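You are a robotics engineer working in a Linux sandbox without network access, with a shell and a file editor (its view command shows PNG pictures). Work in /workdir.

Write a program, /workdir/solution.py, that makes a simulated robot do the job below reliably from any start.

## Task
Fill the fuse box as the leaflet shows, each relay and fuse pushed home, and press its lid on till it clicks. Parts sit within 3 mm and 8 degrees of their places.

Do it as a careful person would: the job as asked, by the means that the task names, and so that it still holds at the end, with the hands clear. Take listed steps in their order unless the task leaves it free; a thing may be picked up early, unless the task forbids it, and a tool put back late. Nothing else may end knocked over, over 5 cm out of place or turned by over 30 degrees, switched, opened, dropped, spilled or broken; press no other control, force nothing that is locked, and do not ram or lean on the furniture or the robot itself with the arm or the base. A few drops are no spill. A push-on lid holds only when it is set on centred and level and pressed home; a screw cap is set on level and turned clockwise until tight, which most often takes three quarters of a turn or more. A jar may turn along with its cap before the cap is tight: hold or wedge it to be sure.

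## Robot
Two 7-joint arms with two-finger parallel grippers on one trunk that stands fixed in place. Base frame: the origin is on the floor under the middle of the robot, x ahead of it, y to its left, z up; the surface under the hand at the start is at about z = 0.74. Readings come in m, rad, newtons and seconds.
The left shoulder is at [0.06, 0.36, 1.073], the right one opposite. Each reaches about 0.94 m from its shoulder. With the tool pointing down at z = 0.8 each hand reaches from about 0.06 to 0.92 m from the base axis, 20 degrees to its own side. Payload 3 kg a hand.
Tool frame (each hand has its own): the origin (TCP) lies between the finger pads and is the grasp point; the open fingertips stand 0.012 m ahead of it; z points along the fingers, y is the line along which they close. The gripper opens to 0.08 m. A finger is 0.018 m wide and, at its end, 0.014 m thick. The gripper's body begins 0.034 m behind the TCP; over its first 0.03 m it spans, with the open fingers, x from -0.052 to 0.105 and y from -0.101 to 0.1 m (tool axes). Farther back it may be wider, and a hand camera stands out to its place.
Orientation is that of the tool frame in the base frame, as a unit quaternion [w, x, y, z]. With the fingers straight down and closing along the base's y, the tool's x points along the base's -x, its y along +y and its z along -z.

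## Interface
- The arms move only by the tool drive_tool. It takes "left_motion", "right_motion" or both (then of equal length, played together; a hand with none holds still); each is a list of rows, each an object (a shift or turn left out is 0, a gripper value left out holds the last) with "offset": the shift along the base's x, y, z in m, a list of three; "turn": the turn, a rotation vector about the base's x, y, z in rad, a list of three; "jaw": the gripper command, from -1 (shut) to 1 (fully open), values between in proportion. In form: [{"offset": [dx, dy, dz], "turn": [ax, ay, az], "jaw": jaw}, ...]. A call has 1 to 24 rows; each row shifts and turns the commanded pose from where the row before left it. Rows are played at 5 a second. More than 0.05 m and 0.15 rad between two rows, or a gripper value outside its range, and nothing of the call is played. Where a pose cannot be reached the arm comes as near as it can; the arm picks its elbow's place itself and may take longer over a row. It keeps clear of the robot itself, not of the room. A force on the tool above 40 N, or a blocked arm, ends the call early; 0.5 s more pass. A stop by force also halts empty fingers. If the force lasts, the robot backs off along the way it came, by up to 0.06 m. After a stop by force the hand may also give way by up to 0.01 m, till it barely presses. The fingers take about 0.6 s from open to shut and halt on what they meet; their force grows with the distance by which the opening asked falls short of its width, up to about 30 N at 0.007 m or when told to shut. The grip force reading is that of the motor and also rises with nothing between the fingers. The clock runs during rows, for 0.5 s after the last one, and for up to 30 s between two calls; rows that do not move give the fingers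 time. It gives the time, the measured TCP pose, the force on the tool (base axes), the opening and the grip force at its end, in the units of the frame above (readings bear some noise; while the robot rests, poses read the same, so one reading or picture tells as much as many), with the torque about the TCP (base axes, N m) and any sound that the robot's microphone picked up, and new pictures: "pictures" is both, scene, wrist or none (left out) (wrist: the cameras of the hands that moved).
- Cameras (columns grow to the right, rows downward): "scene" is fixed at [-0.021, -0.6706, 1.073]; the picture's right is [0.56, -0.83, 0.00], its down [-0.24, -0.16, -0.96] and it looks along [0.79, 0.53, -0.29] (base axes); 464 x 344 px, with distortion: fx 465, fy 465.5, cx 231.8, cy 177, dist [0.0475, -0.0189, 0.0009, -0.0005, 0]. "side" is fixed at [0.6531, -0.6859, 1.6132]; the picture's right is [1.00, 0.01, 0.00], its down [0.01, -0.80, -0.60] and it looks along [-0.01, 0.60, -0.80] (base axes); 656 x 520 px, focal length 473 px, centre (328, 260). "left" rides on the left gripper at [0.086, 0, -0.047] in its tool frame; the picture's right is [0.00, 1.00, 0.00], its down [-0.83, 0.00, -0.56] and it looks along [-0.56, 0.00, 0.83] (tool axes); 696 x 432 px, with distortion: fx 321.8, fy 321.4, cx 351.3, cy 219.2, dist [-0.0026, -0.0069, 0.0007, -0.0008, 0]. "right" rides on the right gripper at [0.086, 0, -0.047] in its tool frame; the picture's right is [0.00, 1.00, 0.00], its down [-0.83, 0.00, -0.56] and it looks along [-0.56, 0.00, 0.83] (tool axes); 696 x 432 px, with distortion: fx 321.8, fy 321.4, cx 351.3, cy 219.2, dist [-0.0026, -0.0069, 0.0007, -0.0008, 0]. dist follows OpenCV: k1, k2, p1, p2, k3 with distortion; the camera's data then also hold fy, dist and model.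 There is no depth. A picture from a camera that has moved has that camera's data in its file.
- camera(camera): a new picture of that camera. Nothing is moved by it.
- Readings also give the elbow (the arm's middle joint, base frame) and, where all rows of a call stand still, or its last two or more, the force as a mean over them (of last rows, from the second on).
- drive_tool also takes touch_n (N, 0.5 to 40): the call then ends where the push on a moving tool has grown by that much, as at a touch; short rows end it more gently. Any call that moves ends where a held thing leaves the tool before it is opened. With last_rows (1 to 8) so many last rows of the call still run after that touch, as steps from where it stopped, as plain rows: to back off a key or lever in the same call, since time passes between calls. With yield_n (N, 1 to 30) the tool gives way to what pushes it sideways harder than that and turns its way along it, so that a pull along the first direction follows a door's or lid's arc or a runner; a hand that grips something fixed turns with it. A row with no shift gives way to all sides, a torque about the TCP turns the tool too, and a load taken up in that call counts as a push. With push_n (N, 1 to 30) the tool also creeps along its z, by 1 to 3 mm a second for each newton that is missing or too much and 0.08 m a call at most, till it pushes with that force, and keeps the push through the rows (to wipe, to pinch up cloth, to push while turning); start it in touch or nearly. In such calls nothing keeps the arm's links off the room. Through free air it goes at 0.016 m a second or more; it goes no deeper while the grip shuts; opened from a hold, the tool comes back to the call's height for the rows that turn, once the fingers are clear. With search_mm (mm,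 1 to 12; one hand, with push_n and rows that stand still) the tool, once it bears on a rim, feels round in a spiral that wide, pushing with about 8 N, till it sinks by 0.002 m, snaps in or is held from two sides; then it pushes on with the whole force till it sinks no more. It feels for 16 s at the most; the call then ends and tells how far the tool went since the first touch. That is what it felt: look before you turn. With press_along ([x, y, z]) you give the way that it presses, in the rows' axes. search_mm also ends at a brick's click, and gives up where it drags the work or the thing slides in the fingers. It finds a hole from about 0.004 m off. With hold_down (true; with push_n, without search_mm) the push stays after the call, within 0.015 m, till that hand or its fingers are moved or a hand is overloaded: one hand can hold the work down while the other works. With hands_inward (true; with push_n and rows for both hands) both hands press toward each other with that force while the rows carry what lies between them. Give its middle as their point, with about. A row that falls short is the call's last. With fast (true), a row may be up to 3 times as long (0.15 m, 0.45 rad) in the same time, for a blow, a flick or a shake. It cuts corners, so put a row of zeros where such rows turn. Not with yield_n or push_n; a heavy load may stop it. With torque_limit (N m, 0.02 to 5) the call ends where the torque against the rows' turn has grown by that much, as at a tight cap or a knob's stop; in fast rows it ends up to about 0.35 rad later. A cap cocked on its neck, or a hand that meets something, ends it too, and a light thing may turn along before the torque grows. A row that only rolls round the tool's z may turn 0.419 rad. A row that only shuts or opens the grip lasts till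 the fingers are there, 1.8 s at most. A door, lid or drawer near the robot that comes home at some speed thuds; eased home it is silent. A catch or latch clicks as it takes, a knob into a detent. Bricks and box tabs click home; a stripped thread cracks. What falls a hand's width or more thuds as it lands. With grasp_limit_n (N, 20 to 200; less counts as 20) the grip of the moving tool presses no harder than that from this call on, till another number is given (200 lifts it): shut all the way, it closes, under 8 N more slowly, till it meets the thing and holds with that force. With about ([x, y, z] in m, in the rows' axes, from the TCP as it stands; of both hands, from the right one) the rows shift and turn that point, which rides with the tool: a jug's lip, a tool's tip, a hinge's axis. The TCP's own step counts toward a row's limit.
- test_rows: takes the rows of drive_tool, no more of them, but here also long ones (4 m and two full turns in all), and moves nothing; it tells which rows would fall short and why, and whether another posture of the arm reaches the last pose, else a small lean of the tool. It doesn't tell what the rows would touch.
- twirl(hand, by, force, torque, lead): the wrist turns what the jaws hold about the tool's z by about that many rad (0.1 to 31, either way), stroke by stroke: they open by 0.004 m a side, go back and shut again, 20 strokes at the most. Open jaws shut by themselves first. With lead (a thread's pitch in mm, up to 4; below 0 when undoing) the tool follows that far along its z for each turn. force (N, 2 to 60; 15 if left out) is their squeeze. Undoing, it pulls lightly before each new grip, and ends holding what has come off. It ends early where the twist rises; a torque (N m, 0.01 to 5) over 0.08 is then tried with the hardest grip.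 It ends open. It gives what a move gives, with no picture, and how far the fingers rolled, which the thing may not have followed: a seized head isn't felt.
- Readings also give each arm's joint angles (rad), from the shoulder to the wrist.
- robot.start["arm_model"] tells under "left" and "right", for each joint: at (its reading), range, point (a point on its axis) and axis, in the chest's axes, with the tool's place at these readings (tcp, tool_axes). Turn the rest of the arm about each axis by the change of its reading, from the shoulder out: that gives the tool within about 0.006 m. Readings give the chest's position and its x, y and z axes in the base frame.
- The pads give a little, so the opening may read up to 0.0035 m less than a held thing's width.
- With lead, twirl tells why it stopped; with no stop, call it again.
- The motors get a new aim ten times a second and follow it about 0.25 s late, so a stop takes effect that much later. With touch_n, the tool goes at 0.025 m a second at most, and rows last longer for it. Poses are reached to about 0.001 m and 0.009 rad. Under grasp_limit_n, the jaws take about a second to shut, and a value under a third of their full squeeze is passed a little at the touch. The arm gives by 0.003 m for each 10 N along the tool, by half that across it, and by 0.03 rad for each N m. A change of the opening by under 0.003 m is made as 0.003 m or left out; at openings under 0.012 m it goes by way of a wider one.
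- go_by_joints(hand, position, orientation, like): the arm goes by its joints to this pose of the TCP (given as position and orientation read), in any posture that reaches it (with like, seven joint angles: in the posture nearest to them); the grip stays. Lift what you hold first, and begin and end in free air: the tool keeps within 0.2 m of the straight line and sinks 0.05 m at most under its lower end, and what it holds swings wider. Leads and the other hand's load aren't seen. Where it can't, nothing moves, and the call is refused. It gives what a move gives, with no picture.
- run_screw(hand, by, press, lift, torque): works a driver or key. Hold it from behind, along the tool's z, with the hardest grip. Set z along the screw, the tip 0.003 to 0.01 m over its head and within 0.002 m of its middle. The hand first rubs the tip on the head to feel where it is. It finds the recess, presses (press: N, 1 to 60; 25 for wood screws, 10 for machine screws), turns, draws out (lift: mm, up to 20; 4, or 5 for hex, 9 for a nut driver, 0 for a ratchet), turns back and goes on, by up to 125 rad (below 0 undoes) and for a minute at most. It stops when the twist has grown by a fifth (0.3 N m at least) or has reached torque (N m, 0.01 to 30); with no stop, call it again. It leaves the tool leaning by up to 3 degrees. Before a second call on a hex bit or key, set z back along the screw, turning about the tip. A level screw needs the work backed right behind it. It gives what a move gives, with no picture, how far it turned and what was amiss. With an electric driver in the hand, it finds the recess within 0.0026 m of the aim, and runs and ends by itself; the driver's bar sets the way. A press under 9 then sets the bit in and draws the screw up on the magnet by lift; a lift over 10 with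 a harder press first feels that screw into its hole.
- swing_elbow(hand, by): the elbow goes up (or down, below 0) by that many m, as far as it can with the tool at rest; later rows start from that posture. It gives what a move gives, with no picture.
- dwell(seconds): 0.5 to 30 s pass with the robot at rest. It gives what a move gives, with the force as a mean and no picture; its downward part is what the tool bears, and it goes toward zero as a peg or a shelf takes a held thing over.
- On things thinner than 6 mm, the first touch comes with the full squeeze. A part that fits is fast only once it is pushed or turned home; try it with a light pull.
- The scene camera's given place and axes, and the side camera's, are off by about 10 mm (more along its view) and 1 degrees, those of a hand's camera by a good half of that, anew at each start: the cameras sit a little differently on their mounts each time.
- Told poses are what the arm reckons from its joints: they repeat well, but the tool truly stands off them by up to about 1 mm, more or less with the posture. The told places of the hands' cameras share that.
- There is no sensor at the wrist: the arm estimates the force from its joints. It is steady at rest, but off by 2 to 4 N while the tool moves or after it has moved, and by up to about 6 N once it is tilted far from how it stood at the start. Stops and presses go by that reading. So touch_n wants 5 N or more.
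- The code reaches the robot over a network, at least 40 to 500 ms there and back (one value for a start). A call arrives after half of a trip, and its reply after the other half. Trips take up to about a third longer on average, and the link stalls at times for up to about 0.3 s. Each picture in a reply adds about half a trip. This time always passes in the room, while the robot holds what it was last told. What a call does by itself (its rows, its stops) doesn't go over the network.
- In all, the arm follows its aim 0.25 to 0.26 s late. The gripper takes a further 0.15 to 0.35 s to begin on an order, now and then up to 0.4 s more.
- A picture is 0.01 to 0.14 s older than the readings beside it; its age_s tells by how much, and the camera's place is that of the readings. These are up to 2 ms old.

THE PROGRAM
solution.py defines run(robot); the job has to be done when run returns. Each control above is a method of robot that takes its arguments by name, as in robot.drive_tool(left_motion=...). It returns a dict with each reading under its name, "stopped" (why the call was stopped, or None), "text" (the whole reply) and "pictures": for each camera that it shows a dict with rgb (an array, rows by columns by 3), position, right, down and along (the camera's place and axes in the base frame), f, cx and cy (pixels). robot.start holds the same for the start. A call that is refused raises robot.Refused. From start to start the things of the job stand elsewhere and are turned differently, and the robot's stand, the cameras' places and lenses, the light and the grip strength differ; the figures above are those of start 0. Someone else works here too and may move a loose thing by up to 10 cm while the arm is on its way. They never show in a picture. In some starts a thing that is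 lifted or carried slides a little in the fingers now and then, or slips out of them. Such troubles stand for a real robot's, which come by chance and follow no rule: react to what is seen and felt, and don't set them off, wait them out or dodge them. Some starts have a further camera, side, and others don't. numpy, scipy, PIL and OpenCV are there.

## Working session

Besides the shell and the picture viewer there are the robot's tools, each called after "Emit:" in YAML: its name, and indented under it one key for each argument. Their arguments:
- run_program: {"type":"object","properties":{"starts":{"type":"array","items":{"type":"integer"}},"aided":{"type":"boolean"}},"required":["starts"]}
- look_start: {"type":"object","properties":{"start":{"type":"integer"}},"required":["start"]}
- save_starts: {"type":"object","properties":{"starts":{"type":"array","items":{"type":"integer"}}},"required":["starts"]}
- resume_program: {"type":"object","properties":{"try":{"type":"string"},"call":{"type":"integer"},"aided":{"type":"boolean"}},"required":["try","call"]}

Start 0 reads:
clock: 0.0
left_position: [0.5068, 0.1406, 1.0677]
left_orientation: [0.0, 0.001, 1.0, 0.0]
left_force: [0.0, 0.0, 0.0]
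left_torque: [0.0, 0.0, 0.0]
left_gripper_width: 0.08
left_grasp_force: 0.1
left_joint angles: [0.367, -0.143, 0.087, 2.243, 0.014, 1.042, 0.443]
left_elbow: [0.0909, 0.3399, 1.3981]
right_position: [0.5024, -0.2079, 1.0525]
right_orientation: [0.0, 0.001, 1.0, 0.0]
right_force: [0.0, 0.0, 0.0]
right_torque: [0.0, 0.0, 0.0]
right_gripper_width: 0.08
right_grasp_force: 0.1
right_joint angles: [0.204, -0.218, 0.122, 2.363, 0.031, 0.995, 0.309]
right_elbow: [0.0689, -0.348, 1.3992]
chest position: [0.0001, -0.0001, 1.0729]
chest axes: [[1.0, -0.0004, 0.0], [0.0004, 1.0, 0.0], [0.0, 0.0, 1.0]]
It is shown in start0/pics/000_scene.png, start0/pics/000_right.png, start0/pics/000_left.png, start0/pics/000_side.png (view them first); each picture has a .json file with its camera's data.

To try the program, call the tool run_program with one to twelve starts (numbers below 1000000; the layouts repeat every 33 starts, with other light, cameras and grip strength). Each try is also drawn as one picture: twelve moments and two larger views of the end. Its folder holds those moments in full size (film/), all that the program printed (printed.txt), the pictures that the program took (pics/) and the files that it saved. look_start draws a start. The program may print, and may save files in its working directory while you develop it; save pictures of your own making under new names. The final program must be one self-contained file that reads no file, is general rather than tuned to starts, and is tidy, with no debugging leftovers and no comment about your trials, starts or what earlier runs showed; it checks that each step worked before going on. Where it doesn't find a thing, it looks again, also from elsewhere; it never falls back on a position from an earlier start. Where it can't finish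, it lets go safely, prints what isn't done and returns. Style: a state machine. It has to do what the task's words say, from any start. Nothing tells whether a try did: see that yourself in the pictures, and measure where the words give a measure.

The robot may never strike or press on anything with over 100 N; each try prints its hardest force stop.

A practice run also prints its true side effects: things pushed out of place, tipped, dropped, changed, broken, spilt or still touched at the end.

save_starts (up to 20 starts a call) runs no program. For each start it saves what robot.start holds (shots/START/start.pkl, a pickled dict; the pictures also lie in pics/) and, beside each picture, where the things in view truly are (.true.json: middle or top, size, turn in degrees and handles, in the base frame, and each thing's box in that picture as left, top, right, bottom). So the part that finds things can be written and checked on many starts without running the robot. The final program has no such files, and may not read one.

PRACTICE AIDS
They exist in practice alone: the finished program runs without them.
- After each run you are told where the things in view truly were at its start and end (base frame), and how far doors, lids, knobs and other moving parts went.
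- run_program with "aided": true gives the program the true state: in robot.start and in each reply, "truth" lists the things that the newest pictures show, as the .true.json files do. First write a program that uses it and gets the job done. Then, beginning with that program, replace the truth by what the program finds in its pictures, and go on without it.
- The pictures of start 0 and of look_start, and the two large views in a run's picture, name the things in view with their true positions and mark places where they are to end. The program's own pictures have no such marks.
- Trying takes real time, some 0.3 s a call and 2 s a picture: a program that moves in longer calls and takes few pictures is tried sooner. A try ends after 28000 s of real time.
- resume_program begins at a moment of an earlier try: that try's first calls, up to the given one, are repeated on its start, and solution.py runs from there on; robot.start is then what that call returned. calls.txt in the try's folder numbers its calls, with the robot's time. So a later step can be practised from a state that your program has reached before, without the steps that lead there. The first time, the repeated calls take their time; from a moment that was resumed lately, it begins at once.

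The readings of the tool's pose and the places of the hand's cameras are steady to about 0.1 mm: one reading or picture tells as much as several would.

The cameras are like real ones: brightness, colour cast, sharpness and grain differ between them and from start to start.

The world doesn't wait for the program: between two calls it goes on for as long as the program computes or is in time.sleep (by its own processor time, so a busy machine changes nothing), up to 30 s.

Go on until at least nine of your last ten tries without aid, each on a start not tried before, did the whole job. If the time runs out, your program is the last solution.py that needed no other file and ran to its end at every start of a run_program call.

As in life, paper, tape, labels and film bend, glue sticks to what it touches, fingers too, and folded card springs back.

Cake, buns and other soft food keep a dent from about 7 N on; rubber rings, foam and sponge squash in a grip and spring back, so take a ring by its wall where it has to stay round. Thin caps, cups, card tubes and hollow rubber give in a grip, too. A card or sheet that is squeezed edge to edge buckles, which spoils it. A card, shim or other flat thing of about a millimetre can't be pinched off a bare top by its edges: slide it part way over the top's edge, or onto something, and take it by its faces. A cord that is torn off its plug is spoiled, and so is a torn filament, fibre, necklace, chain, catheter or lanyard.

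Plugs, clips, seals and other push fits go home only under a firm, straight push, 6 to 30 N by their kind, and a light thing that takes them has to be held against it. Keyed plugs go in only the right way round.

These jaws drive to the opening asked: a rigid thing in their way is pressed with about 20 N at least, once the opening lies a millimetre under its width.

```bash
cd /workdir; ls -laR . | head -60; for f in start0/pics/*.json; do echo $f; cat $f; echo; done; nproc; free -g; python3 -V; pip list 2>/dev/null
```

```text
.:
total 16
drwxr-xr-x  4 agent agent 4096 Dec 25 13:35 .
drwxr-xr-x 22 root  root  4096 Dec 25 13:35 ..
drwxr-xr-x  2 agent agent 4096 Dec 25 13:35 pics
drwxr-xr-x  3 agent agent 4096 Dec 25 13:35 start0

./pics:
total 8
drwxr-xr-x 2 agent agent 4096 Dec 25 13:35 .
drwxr-xr-x 4 agent agent 4096 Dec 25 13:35 ..

./start0:
total 12
drwxr-xr-x 3 agent agent 4096 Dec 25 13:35 .
drwxr-xr-x 4 agent agent 4096 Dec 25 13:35 ..
drwxr-xr-x 2 agent agent 4096 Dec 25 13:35 pics

./start0/pics:
total 1716
drwxr-xr-x 2 agent agent   4096 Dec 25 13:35 .
drwxr-xr-x 3 agent agent   4096 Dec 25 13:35 ..
-rw-r--r-- 1 agent agent    274 Jan  1  1970 000_left.json
-rw-r--r-- 1 agent agent 482137 Jan  1  1970 000_left.png
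-rw-r--r-- 1 agent agent    276 Jan  1  1970 000_right.json
-rw-r--r-- 1 agent agent 410169 Jan  1  1970 000_right.png
-rw-r--r-- 1 agent agent    276 Jan  1  1970 000_scene.json
-rw-r--r-- 1 agent agent 264287 Jan  1  1970 000_scene.png
-rw-r--r-- 1 agent agent    196 Jan  1  1970 000_side.json
-rw-r--r-- 1 agent agent 566680 Jan  1  1970 000_side.png
start0/pics/000_left.json
{"position": [0.4218, 0.1402, 1.1147], "right": [0.0027, 1.0, -0.0], "down": [0.8263, -0.0024, 0.5632], "along": [0.5632, -0.0015, -0.8263], "f": 321.8, "cx": 351.3, "cy": 219.2, "fy": 321.4, "dist": [-0.0026, -0.0069, 0.0007, -0.0008, 0], "model": "radial", "age_s": 0.038}
start0/pics/000_right.json
{"position": [0.4159, -0.2073, 1.0999], "right": [0.0032, 1.0, -0.0001], "down": [0.826, -0.0027, 0.5637], "along": [0.5637, -0.0018, -0.826], "f": 321.8, "cx": 351.3, "cy": 219.2, "fy": 321.4, "dist": [-0.0026, -0.0069, 0.0007, -0.0008, 0], "model": "radial", "age_s": 0.035}
start0/pics/000_scene.json
{"position": [-0.021, -0.6706, 1.073], "right": [0.558, -0.8298, 0.0], "down": [-0.2388, -0.1606, -0.9577], "along": [0.7947, 0.5344, -0.2878], "f": 465.0, "cx": 231.8, "cy": 177.0, "fy": 465.5, "dist": [0.0475, -0.0189, 0.0009, -0.0005, 0], "model": "radial", "age_s": 0.028}
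start0/pics/000_side.json
{"position": [0.6531, -0.6859, 1.6132], "right": [0.9999, 0.0125, 0.0], "down": [0.01, -0.7971, -0.6037], "along": [-0.0076, 0.6037, -0.7972], "f": 473.1, "cx": 328.0, "cy": 260.0, "age_s": 0.038}
2
               total        used        free      shared  buff/cache   available
Mem:               3           0           3           0           0           3
Swap:              0           0           0
Python 3.13.15
```

View /workdir/start0/pics/000_scene.png

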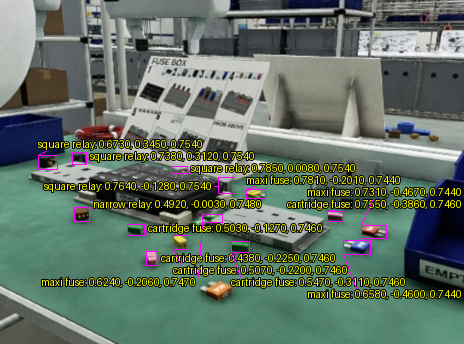

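View /workdir/start0/pics/000_right.png

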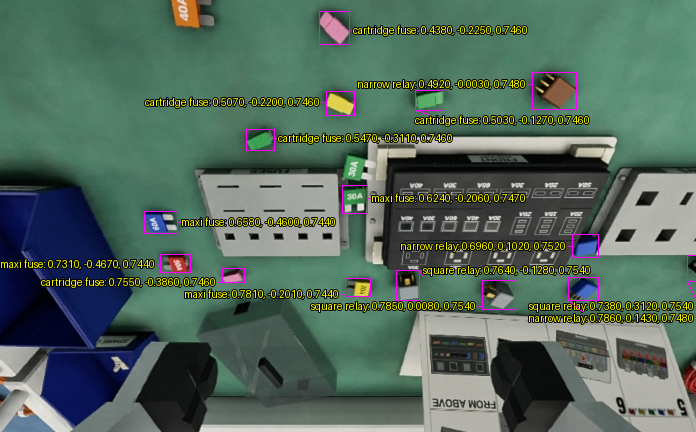

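View /workdir/start0/pics/000_left.png

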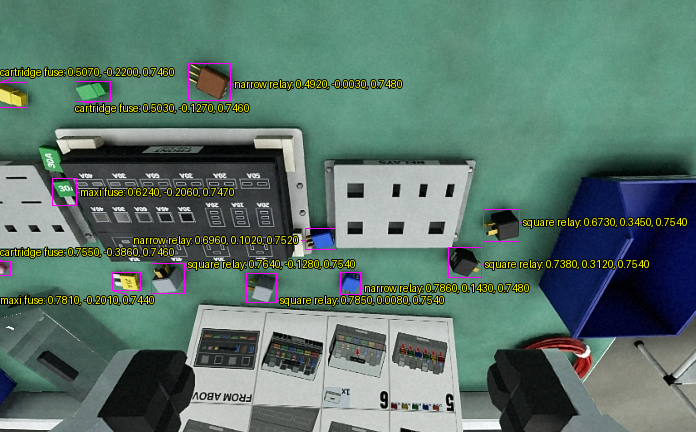

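View /workdir/start0/pics/000_side.png

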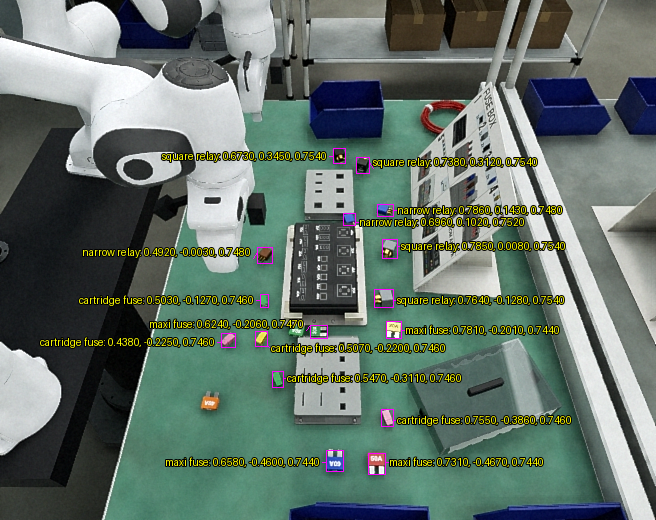

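Emit:
save_starts:
  starts: [0,1,2,3,4,5,6,7,8,9,10,11,12,13,14,15,16,17,18,19]

```text
shots/0: start.pkl, pics/000_scene.true.json, pics/000_right.true.json, pics/000_left.true.json, pics/000_side.true.json
shots/1: start.pkl, pics/000_scene.true.json, pics/000_right.true.json, pics/000_left.true.json, pics/000_side.true.json
shots/2: start.pkl, pics/000_scene.true.json, pics/000_right.true.json, pics/000_left.true.json, pics/000_side.true.json
shots/3: start.pkl, pics/000_scene.true.json, pics/000_right.true.json, pics/000_left.true.json, pics/000_side.true.json
shots/4: start.pkl, pics/000_scene.true.json, pics/000_right.true.json, pics/000_left.true.json, pics/000_side.true.json
shots/5: start.pkl, pics/000_scene.true.json, pics/000_right.true.json, pics/000_left.true.json, pics/000_side.true.json
shots/6: start.pkl, pics/000_scene.true.json, pics/000_right.true.json, pics/000_left.true.json, pics/000_side.true.json
shots/7: start.pkl, pics/000_scene.true.json, pics/000_right.true.json, pics/000_left.true.json, pics/000_side.true.json
shots/8: start.pkl, pics/000_scene.true.json, pics/000_right.true.json, pics/000_left.true.json, pics/000_side.true.json
shots/9: start.pkl, pics/000_scene.true.json, pics/000_right.true.json, pics/000_left.true.json, pics/000_side.true.json
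shots/10: start.pkl, pics/000_scene.true.json, pics/000_right.true.json, pics/000_left.true.json, pics/000_side.true.json
shots/11: start.pkl, pics/000_scene.true.json, pics/000_right.true.json, pics/000_left.true.json, pics/000_side.true.json
shots/12: start.pkl, pics/000_scene.true.json, pics/000_right.true.json, pics/000_left.true.json, pics/000_side.true.json
shots/13: start.pkl, pics/000_scene.true.json, pics/000_right.true.json, pics/000_left.true.json, pics/000_side.true.json
shots/14: start.pkl, pics/000_scene.true.json, pics/000_right.true.json, pics/000_left.true.json, pics/000_side.true.json
shots/15: start.pkl, pics/000_scene.true.json, pics/000_right.true.json, pics/000_left.true.json, pics/000_side.true.json
shots/16: start.pkl, pics/000_scene.true.json, pics/000_right.true.json, pics/000_left.true.json, pics/000_side.true.json
shots/17: start.pkl, pics/000_scene.true.json, pics/000_right.true.json, pics/000_left.true.json, pics/000_side.true.json
shots/18: start.pkl, pics/000_scene.true.json, pics/000_right.true.json, pics/000_left.true.json, pics/000_side.true.json
shots/19: start.pkl, pics/000_scene.true.json, pics/000_right.true.json, pics/000_left.true.json, pics/000_side.true.json
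```

Emit:
save_starts:
  starts: [20,21,22,23,24,25,26,27,28,29,30,31,32]

```text
shots/20: start.pkl, pics/000_scene.true.json, pics/000_right.true.json, pics/000_left.true.json, pics/000_side.true.json
shots/21: start.pkl, pics/000_scene.true.json, pics/000_right.true.json, pics/000_left.true.json, pics/000_side.true.json
shots/22: start.pkl, pics/000_scene.true.json, pics/000_right.true.json, pics/000_left.true.json, pics/000_side.true.json
shots/23: start.pkl, pics/000_scene.true.json, pics/000_right.true.json, pics/000_left.true.json, pics/000_side.true.json
shots/24: start.pkl, pics/000_scene.true.json, pics/000_right.true.json, pics/000_left.true.json, pics/000_side.true.json
shots/25: start.pkl, pics/000_scene.true.json, pics/000_right.true.json, pics/000_left.true.json, pics/000_side.true.json
shots/26: start.pkl, pics/000_scene.true.json, pics/000_right.true.json, pics/000_left.true.json, pics/000_side.true.json
shots/27: start.pkl, pics/000_scene.true.json, pics/000_right.true.json, pics/000_left.true.json, pics/000_side.true.json
shots/28: start.pkl, pics/000_scene.true.json, pics/000_right.true.json, pics/000_left.true.json, pics/000_side.true.json
shots/29: start.pkl, pics/000_scene.true.json, pics/000_right.true.json, pics/000_left.true.json, pics/000_side.true.json
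shots/30: start.pkl, pics/000_scene.true.json, pics/000_right.true.json, pics/000_left.true.json, pics/000_side.true.json
shots/31: start.pkl, pics/000_scene.true.json, pics/000_right.true.json, pics/000_left.true.json, pics/000_side.true.json
shots/32: start.pkl, pics/000_scene.true.json, pics/000_right.true.json, pics/000_left.true.json, pics/000_side.true.json
```

```bash
cd /workdir; ls -R shots/0; cat shots/0/pics/000_side.true.json; python3 -c "
import pickle
d=pickle.load(open('shots/0/start.pkl','rb'))
for k,v in d.items():
    if k=='pictures':
        for c,p in v.items(): print(c,{a:(b if a!='rgb' else b.shape) for a,b in p.items()})
    else: print(k,v)
"; python3 -c "
import numpy,scipy,cv2,PIL;print(numpy.__version__,scipy.__version__,cv2.__version__,PIL.__version__)"; python3 -c "help('modules')" 2>/dev/null | tr -s ' \n' ' ' | head -c 5000; which gcc g++ cc clang
```

```text
shots/0:
pics
start.pkl

shots/0/pics:
000_left.json
000_left.png
000_left.true.json
000_right.json
000_right.png
000_right.true.json
000_scene.json
000_scene.png
000_scene.true.json
000_side.json
000_side.png
000_side.true.json
{"time_s": 0.0, "things": [{"name": "square relay", "centre": [0.673, 0.345, 0.754], "size": [0.028, 0.028, 0.037], "yaw": -75.0, "tilt": 90, "foot_top_z": [0.74, 0.768], "box": [333, 148, 345, 163]}, {"name": "square relay", "centre": [0.764, -0.128, 0.754], "size": [0.028, 0.028, 0.037], "yaw": -171.0, "tilt": 90, "foot_top_z": [0.74, 0.768], "box": [374, 289, 393, 307]}, {"name": "square relay", "centre": [0.738, 0.312, 0.754], "size": [0.028, 0.028, 0.037], "yaw": 67.0, "tilt": 90, "foot_top_z": [0.74, 0.768], "box": [356, 157, 369, 173]}, {"name": "square relay", "centre": [0.785, 0.008, 0.754], "size": [0.028, 0.028, 0.037], "yaw": -113.0, "tilt": 90,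 "foot_top_z": [0.74, 0.768], "box": [382, 239, 397, 258]}, {"name": "narrow relay", "centre": [0.786, 0.143, 0.748], "size": [0.023, 0.016, 0.037], "yaw": -112.0, "tilt": 90, "foot_top_z": [0.74, 0.755], "box": [377, 204, 393, 216]}, {"name": "narrow relay", "centre": [0.492, -0.003, 0.748], "size": [0.023, 0.016, 0.037], "yaw": 152.0, "tilt": 90, "foot_top_z": [0.74, 0.755], "box": [257, 247, 272, 263]}, {"name": "narrow relay", "centre": [0.696, 0.102, 0.752], "size": [0.023, 0.016, 0.037], "yaw": -165.0, "tilt": 89, "foot_top_z": [0.743, 0.76], "box": [343, 213, 355, 225]}, {"name": "cartridge fuse", "centre": [0.438, -0.225, 0.746], "size": [0.012, 0.014, 0.027], "yaw": -131.0, "tilt": 90, "foot_top_z": [0.74, 0.752], "box": [221, 333, 235, 347]}, {"name": "cartridge fuse", "centre": [0.503, -0.127, 0.746], "size": [0.012, 0.014, 0.027], "yaw": 102.0, "tilt": 90, "foot_top_z": [0.74, 0.752], "box": [260, 294, 268, 307]}, {"name": "cartridge fuse", "centre": [0.507, -0.22, 0.746], "size": [0.012, 0.014, 0.027], "yaw": 65.0, "tilt": 90, "foot_top_z": [0.74, 0.752], "box": [255, 331, 267, 346]}, {"name": "cartridge fuse", "centre": [0.755, -0.386, 0.746], "size": [0.012, 0.014, 0.027], "yaw": -73.0, "tilt": 90, "foot_top_z": [0.74, 0.752], "box": [381, 409, 393, 426]}, {"name": "cartridge fuse", "centre": [0.547, -0.311, 0.746], "size": [0.012, 0.014, 0.027], "yaw": -68.0, "tilt": 90, "foot_top_z": [0.74, 0.752], "box": [272, 371, 283, 387]}, {"name": "maxi fuse", "centre": [0.731, -0.467, 0.744], "size": [0.009, 0.029, 0.034], "yaw": -91.0, "tilt": 90, "foot_top_z": [0.74, 0.749], "box": [368, 453, 385, 474]}, {"name": "maxi fuse", "centre": [0.781, -0.201, 0.744], "size": [0.009, 0.029, 0.034], "yaw": -99.0, "tilt": 90, "foot_top_z": [0.74, 0.749], "box": [386, 321,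 401, 338]}, {"name": "maxi fuse", "centre": [0.624, -0.206, 0.747], "size": [0.009, 0.029, 0.034], "yaw": 90.0, "tilt": 90, "foot_top_z": [0.74, 0.754], "box": [310, 325, 327, 338]}, {"name": "maxi fuse", "centre": [0.658, -0.46, 0.744], "size": [0.009, 0.029, 0.034], "yaw": 88.0, "tilt": 90, "foot_top_z": [0.74, 0.749], "box": [326, 450, 343, 471]}]}stopped None
text clock: 0.0
left_position: [0.5068, 0.1406, 1.0677]
left_orientation: [0.0, 0.001, 1.0, 0.0]
left_force: [0.0, 0.0, 0.0]
left_torque: [0.0, 0.0, 0.0]
left_gripper_width: 0.08
left_grasp_force: 0.1
left_joint angles: [0.367, -0.143, 0.087, 2.243, 0.014, 1.042, 0.443]
left_elbow: [0.0909, 0.3399, 1.3981]
right_position: [0.5024, -0.2079, 1.0525]
right_orientation: [0.0, 0.001, 1.0, 0.0]
right_force: [0.0, 0.0, 0.0]
right_torque: [0.0, 0.0, 0.0]
right_gripper_width: 0.08
right_grasp_force: 0.1
right_joint angles: [0.204, -0.218, 0.122, 2.363, 0.031, 0.995, 0.309]
right_elbow: [0.0689, -0.348, 1.3992]
chest position: [0.0001, -0.0001, 1.0729]
chest axes: [[1.0, -0.0004, 0.0], [0.0004, 1.0, 0.0], [0.0, 0.0, 1.0]]
clock 0.0
left_position [0.5068, 0.1406, 1.0677]
left_orientation [0.0, 0.001, 1.0, 0.0]
left_force [0.0, 0.0, 0.0]
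left_torque [0.0, 0.0, 0.0]
left_gripper_width 0.08
left_grasp_force 0.1
left_joint angles [0.367, -0.143, 0.087, 2.243, 0.014, 1.042, 0.443]
left_elbow [0.0909, 0.3399, 1.3981]
right_position [0.5024, -0.2079, 1.0525]
right_orientation [0.0, 0.001, 1.0, 0.0]
right_force [0.0, 0.0, 0.0]
right_torque [0.0, 0.0, 0.0]
right_gripper_width 0.08
right_grasp_force 0.1
right_joint angles [0.204, -0.218, 0.122, 2.363, 0.031, 0.995, 0.309]
right_elbow [0.0689, -0.348, 1.3992]
chest position [0.0001, -0.0001, 1.0729]
chest axes [[1.0, -0.0004, 0.0], [0.0004, 1.0, 0.0], [0.0, 0.0, 1.0]]
scene {'position': array([-0.021 , -0.6706,  1.073 ]), 'right': array([ 0.558 , -0.8298,  0.    ]), 'down': array([-0.2388, -0.1606, -0.9577]), 'along': array([ 0.7947,  0.5344, -0.2878]), 'f': 465.0, 'cx': 231.8, 'cy': 177.0, 'fy': 465.5, 'dist': array([ 0.0475, -0.0189,  0.0009, -0.0005,  0.    ]), 'model': 'radial', 'age_s': 0.028, 'rgb': (344, 464, 3)}
right {'position': array([ 0.4159, -0.2073,  1.0999]), 'right': array([ 3.2e-03,  1.0e+00, -1.0e-04]), 'down': array([ 0.826 , -0.0027,  0.5637]), 'along': array([ 0.5637, -0.0018, -0.826 ]), 'f': 321.8, 'cx': 351.3, 'cy': 219.2, 'fy': 321.4, 'dist': array([-0.0026, -0.0069,  0.0007, -0.0008,  0.    ]), 'model': 'radial', 'age_s': 0.035, 'rgb': (432, 696, 3)}
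left {'position': array([0.4218, 0.1402, 1.1147]), 'right': array([ 0.0027,  1.    , -0.    ]), 'down': array([ 0.8263, -0.0024,  0.5632]), 'along': array([ 0.5632, -0.0015, -0.8263]), 'f': 321.8, 'cx': 351.3, 'cy': 219.2, 'fy': 321.4, 'dist': array([-0.0026, -0.0069,  0.0007, -0.0008,  0.    ]), 'model': 'radial', 'age_s': 0.038, 'rgb': (432, 696, 3)}
side {'position': array([ 0.6531, -0.6859,  1.6132]), 'right': array([0.9999, 0.0125, 0.    ]), 'down': array([ 0.01  , -0.7971, -0.6037]), 'along': array([-0.0076,  0.6037, -0.7972]), 'f': 473.1, 'cx': 328.0, 'cy': 260.0, 'age_s': 0.038, 'rgb': (520, 656, 3)}
arm_model {'left': {'at': [0.366, -0.14329, 0.08709, 2.2431, 0.01449, 1.04126, 0.44349], 'range': [[-2.86234, 2.86234], [-1.72788, 1.72788], [-2.86234, 2.86234], [0.10472, 3.03687], [-2.86234, 2.86234], [-0.57596, 3.12414], [-3.64774, 2.07694]], 'point': [[0.06, 0.36, 0.0], [0.06, 0.36, 0.0], [0.0178, 0.3762, 0.3128], [0.0912, 0.3403, 0.3245], [0.4275, 0.1787, 0.2018], [0.4275, 0.1787, 0.2018], [0.5069, 0.1408, 0.0948]], 'axis': [[0.0, 0.0, -1.0], [0.3579, 0.9337, 0.0], [0.1334, -0.0511, -0.9897], [0.437, 0.8994, 0.0124], [-0.779, 0.3715, 0.505], [0.4305, 0.9026, 0.0], [0.0, 0.0001, 1.0]], 'slides': [False, False, False, False, False, False, False], 'tcp': [0.5069, 0.1408, -0.0052], 'tool_axes': [[-1.0, 0.0015, 0.0], [0.0015, 1.0, -0.0001], [0.0, -0.0001, -1.0]]}, 'right': {'at': [0.20403, -0.21782, 0.12305, 2.36265, 0.03194, 0.99484, 0.30892], 'range': [[-2.86234, 2.86234], [-1.72788, 1.72788], [-2.86234, 2.86234], [0.10472, 3.03687], [-2.86234, 2.86234], [-0.57596, 3.12414], [-3.64774, 2.07694]], 'point': [[0.06, -0.36, 0.0], [0.06, -0.36, 0.0], [-0.0069, -0.3738, 0.3085], [0.0694, -0.3477, 0.3262], [0.4185, -0.2343, 0.1864], [0.4185, -0.2343, 0.1864], [0.5024, -0.2077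, 0.0795]], 'axis': [[0.0, 0.0, 1.0], [-0.2027, 0.9792, 0.0], [-0.2116, -0.0438, 0.9764], [-0.3184, 0.9476, -0.0265], [0.7997, 0.2535, -0.5442], [-0.302, 0.9533, 0.0003], [0.0004, 0.0004, -1.0]], 'slides': [False, False, False, False, False, False, False], 'tcp': [0.5024, -0.2077, -0.0205], 'tool_axes': [[-1.0, 0.0022, -0.0004], [0.0022, 1.0, 0.0004], [0.0004, 0.0004, -1.0]]}}
2.3.5 1.16.1 4.12.0 12.3.0
 Please wait a moment while I gather a list of all available modules... OpenGL _stat fcntl readline PIL _statistics filecmp reprlib __future__ _string fileinput resource __hello__ _strptime fnmatch rlcompleter __phello__ _struct fractions robot_link _abc _suggestions fsspec runpy _aix_support _symtable ftplib sched _android_support _sysconfig functools scipy _apple_support _sysconfigdata__linux_x86_64-linux-gnu gc secrets _ast _testbuffer genericpath select _asyncio _testcapi getopt selectors _bisect _testclinic getpass shelve _blake2 _testclinic_limited gettext shlex _bz2 _testexternalinspection glfw shutil _codecs _testimportmultiple glob signal _codecs_cn _testinternalcapi graphlib site _codecs_hk _testlimitedcapi grp smtplib _codecs_iso2022 _testmultiphase gzip socket _codecs_jp _testsinglephase hashlib socketserver _codecs_kr _thread heapq sqlite3 _codecs_tw _threading_local hmac sre_compile _collections _tokenize html sre_constants _collections_abc _tracemalloc http sre_parse _colorize _typing idlelib ssl _compat_pickle _uuid imaplib stat _compression _warnings importlib statistics _contextvars _weakref importlib_resources string _csv _weakrefset inspect stringprep _ctypes _xxtestfuzz io struct _ctypes_test _zoneinfo ipaddress subprocess _curses abc itertools symtable _curses_panel absl json sys _datetime antigravity keyword sysconfig _dbm argparse linecache syslog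 _decimal array locale tabnanny _elementtree ast logging tarfile _functools asyncio lzma tempfile _gdbm atexit mailbox termios _hashlib base64 marshal test _heapq bdb math textwrap _imp binascii mimetypes this _interpchannels bisect mmap threading _interpqueues builtins modulefinder time _interpreters bz2 mujoco timeit _io cProfile multiprocessing tkinter _ios_support calendar netrc token _json cmath ntpath tokenize _locale cmd nturl2path tomllib _lsprof code numbers trace _lzma codecs numpy traceback _markupbase codeop opcode tracemalloc _md5 collections operator tty _multibytecodec colorsys optparse turtle _multiprocessing compileall os turtledemo _opcode concurrent pathlib types _opcode_metadata configparser pdb typing _operator contextlib pickle typing_extensions _osx_support contextvars pickletools unicodedata _pickle copy pkgutil unittest _posixshmem copyreg platform urllib _posixsubprocess csv plistlib uuid _py_abc ctypes poplib venv _pydatetime curses posix warnings _pydecimal cv2 posixpath wave _pyio dataclasses pprint weakref _pylong datetime profile webbrowser _pyrepl dbm pstats wsgiref _queue decimal pty xml _random difflib pwd xmlrpc _sha1 dis py_compile xxlimited _sha2 doctest pyclbr xxlimited_35 _sha3 email pydoc xxsubtype _signal encodings pydoc_data zipapp _sitebuiltins ensurepip pyexpat zipfile _socket enum queue zipimport _sqlite3 errno quopri zipp _sre etils random zlib _ssl faulthandler re zoneinfo Enter any module name to get more help. Or, type "modules spam" to search for modules whose name or summary contain the string "spam". which: no gcc in (/usr/local/sbin:/usr/local/bin:/usr/sbin:/usr/bin:/sbin:/bin)
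which: no g++ in (/usr/local/sbin:/usr/local/bin:/usr/sbin:/usr/bin:/sbin:/bin)
which: no cc in (/usr/local/sbin:/usr/local/bin:/usr/sbin:/usr/bin:/sbin:/bin)
which: no clang in (/usr/local/sbin:/usr/local/bin:/usr/sbin:/usr/bin:/sbin:/bin)
```

```bash
cd /workdir; mkdir -p v; cat > util.py <<'E'
import pickle, json, glob, numpy as np, cv2
from PIL import Image
def start(i): return pickle.load(open(f'/workdir/shots/{i}/start.pkl','rb'))
def save(n,a,s=1):
    if s!=1: a=cv2.resize(a,None,fx=s,fy=s,interpolation=cv2.INTER_CUBIC)
    Image.fromarray(a).save(f'/workdir/v/{n}.png')
def grid(ims,cols):
    h=max(i.shape[0] for i in ims); w=max(i.shape[1] for i in ims)
    rows=(len(ims)+cols-1)//cols
    o=np.zeros((rows*h,cols*w,3),np.uint8)
    for k,i in enumerate(ims):
        o[k//cols*h:k//cols*h+i.shape[0],k%cols*w:k%cols*w+i.shape[1]]=i
    return o
E
python3 -c "
from util import *
for i in range(33):
    d=start(i); print(i,list(d['pictures']),d['left_position'],d['right_position'],d['chest position'], d['pictures']['left']['rgb'].shape, d['pictures']['left']['f'])
for k in range(3):
    save(f'g{k}',grid([start(i)['pictures'][c]['rgb'][::-1,::-1] for i in range(k*3+1,k*3+4) for c in ('left','right')],2))
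d=start(0)
save('s0',d['pictures']['scene']['rgb'],3)
save('r0',d['pictures']['right']['rgb'][::-1,::-1].copy(),2.5)
"
```

```text
0 ['scene', 'right', 'left', 'side'] [0.5068, 0.1406, 1.0677] [0.5024, -0.2079, 1.0525] [0.0001, -0.0001, 1.0729] (432, 696, 3) 321.8
1 ['scene', 'right', 'left', 'side'] [0.4792, 0.2205, 1.097] [0.5177, -0.1601, 1.0946] [-0.0, -0.0, 1.0732] (432, 696, 3) 321.8
2 ['scene', 'right', 'left', 'side'] [0.6384, 0.1131, 1.0497] [0.4878, -0.3785, 1.0279] [-0.0001, -0.0001, 1.073] (432, 696, 3) 321.8
3 ['scene', 'right', 'left', 'side'] [0.6021, 0.1621, 1.0452] [0.4445, -0.266, 1.0185] [0.0001, 0.0, 1.073] (432, 696, 3) 321.8
4 ['scene', 'right', 'left', 'side'] [0.654, 0.1434, 1.0372] [0.5255, -0.3538, 1.0057] [-0.0001, -0.0, 1.073] (432, 696, 3) 321.8
5 ['scene', 'right', 'left', 'side'] [0.6076, 0.1021, 1.0832] [0.5616, -0.3436, 1.0229] [0.0, 0.0001, 1.073] (432, 696, 3) 321.8
6 ['scene', 'right', 'left', 'side'] [0.5633, 0.3045, 1.0147] [0.6112, -0.3064, 1.0454] [-0.0, 0.0001, 1.0731] (432, 696, 3) 321.8
7 ['scene', 'right', 'left', 'side'] [0.651, 0.2153, 1.0559] [0.5198, -0.2329, 1.0592] [0.0001, 0.0002, 1.0729] (432, 696, 3) 321.8
8 ['scene', 'right', 'left', 'side'] [0.5737, 0.3163, 1.0475] [0.5764, -0.0971, 1.0834] [0.0, -0.0002, 1.073] (432, 696, 3) 321.8
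9 ['scene', 'right', 'left', 'side'] [0.5407, 0.2385, 1.0464] [0.4811, -0.2015, 1.0356] [-0.0, -0.0, 1.073] (432, 696, 3) 321.8
10 ['scene', 'right', 'left', 'side'] [0.5245, 0.2977, 1.0568] [0.6342, -0.2127, 1.0073] [0.0, -0.0001, 1.0731] (432, 696, 3) 321.8
11 ['scene', 'right', 'left', 'side'] [0.6274, 0.1442, 1.0351] [0.579, -0.2921, 1.0249] [-0.0001, 0.0001, 1.0729] (432, 696, 3) 321.8
12 ['scene', 'right', 'left', 'side'] [0.5481, 0.2499, 1.0259] [0.5575, -0.2875, 1.0983] [-0.0001, -0.0001, 1.073] (432, 696, 3) 321.8
13 ['scene', 'right', 'left', 'side'] [0.5036, 0.1306, 1.067] [0.5085, -0.362, 1.0569] [0.0001, 0.0002, 1.073] (432, 696, 3) 321.8
14 ['scene', 'right', 'left', 'side'] [0.5271, 0.2745, 1.0971] [0.5356, -0.1366, 1.0008] [-0.0001, 0.0001, 1.073] (432, 696, 3) 321.8
15 ['scene', 'right', 'left', 'side'] [0.4788, 0.2432, 1.0169] [0.6522, -0.2403, 1.0976] [0.0001, -0.0004, 1.0731] (432, 696, 3) 321.8
16 ['scene', 'right', 'left', 'side'] [0.5243, 0.2612, 1.0024] [0.5973, -0.2182, 1.0174] [-0.0001, -0.0001, 1.073] (432, 696, 3) 321.8
17 ['scene', 'right', 'left', 'side'] [0.4976, 0.2329, 1.0393] [0.5267, -0.2256, 1.0475] [0.0001, 0.0001, 1.073] (432, 696, 3) 321.8
18 ['scene', 'right', 'left', 'side'] [0.6201, 0.2362, 1.0548] [0.5149, -0.2999, 1.0619] [0.0001, 0.0, 1.073] (432, 696, 3) 321.8
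19 ['scene', 'right', 'left', 'side'] [0.5067, 0.1164, 1.0304] [0.5824, -0.3163, 1.0155] [0.0001, 0.0, 1.0729] (432, 696, 3) 321.8
20 ['scene', 'right', 'left', 'side'] [0.5048, 0.2459, 1.0131] [0.5721, -0.1725, 1.0497] [-0.0001, -0.0001, 1.0729] (432, 696, 3) 321.8
21 ['scene', 'right', 'left', 'side'] [0.5346, 0.1716, 1.062] [0.4452, -0.2781, 1.0579] [0.0003, 0.0002, 1.073] (432, 696, 3) 321.8
22 ['scene', 'right', 'left', 'side'] [0.535, 0.3452, 1.0627] [0.5975, -0.1336, 1.0279] [-0.0, 0.0001, 1.0731] (432, 696, 3) 321.8
23 ['scene', 'right', 'left', 'side'] [0.54, 0.2975, 1.0399] [0.6309, -0.2827, 1.0297] [-0.0001, 0.0001, 1.0729] (432, 696, 3) 321.8
24 ['scene', 'right', 'left', 'side'] [0.5229, 0.105, 1.0068] [0.549, -0.3425, 1.0576] [-0.0001, -0.0, 1.0728] (432, 696, 3) 321.8
25 ['scene', 'right', 'left', 'side'] [0.5775, 0.268, 1.0196] [0.5224, -0.2901, 1.0453] [-0.0, -0.0002, 1.0729] (432, 696, 3) 321.8
26 ['scene', 'right', 'left', 'side'] [0.6119, 0.2722, 1.0919] [0.5078, -0.2243, 1.0184] [0.0, -0.0, 1.073] (432, 696, 3) 321.8
27 ['scene', 'right', 'left', 'side'] [0.5879, 0.1415, 1.0044] [0.5009, -0.3424, 1.0441] [-0.0001, -0.0001, 1.0729] (432, 696, 3) 321.8
28 ['scene', 'right', 'left', 'side'] [0.6333, 0.2443, 1.0171] [0.6065, -0.2439, 1.07] [-0.0, 0.0, 1.0729] (432, 696, 3) 321.8
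29 ['scene', 'right', 'left', 'side'] [0.5326, 0.2121, 1.1041] [0.6021, -0.2893, 1.0575] [-0.0001, 0.0, 1.0729] (432, 696, 3) 321.8
30 ['scene', 'right', 'left', 'side'] [0.6418, 0.1281, 1.0305] [0.5613, -0.2879, 1.007] [-0.0001, 0.0, 1.0729] (432, 696, 3) 321.8
31 ['scene', 'right', 'left', 'side'] [0.4914, 0.2477, 1.0856] [0.5888, -0.2048, 1.0793] [0.0001, -0.0, 1.073] (432, 696, 3) 321.8
32 ['scene', 'right', 'left', 'side'] [0.5454, 0.2461, 1.0569] [0.6401, -0.19, 1.0258] [0.0, 0.0002, 1.0729] (432, 696, 3) 321.8
```

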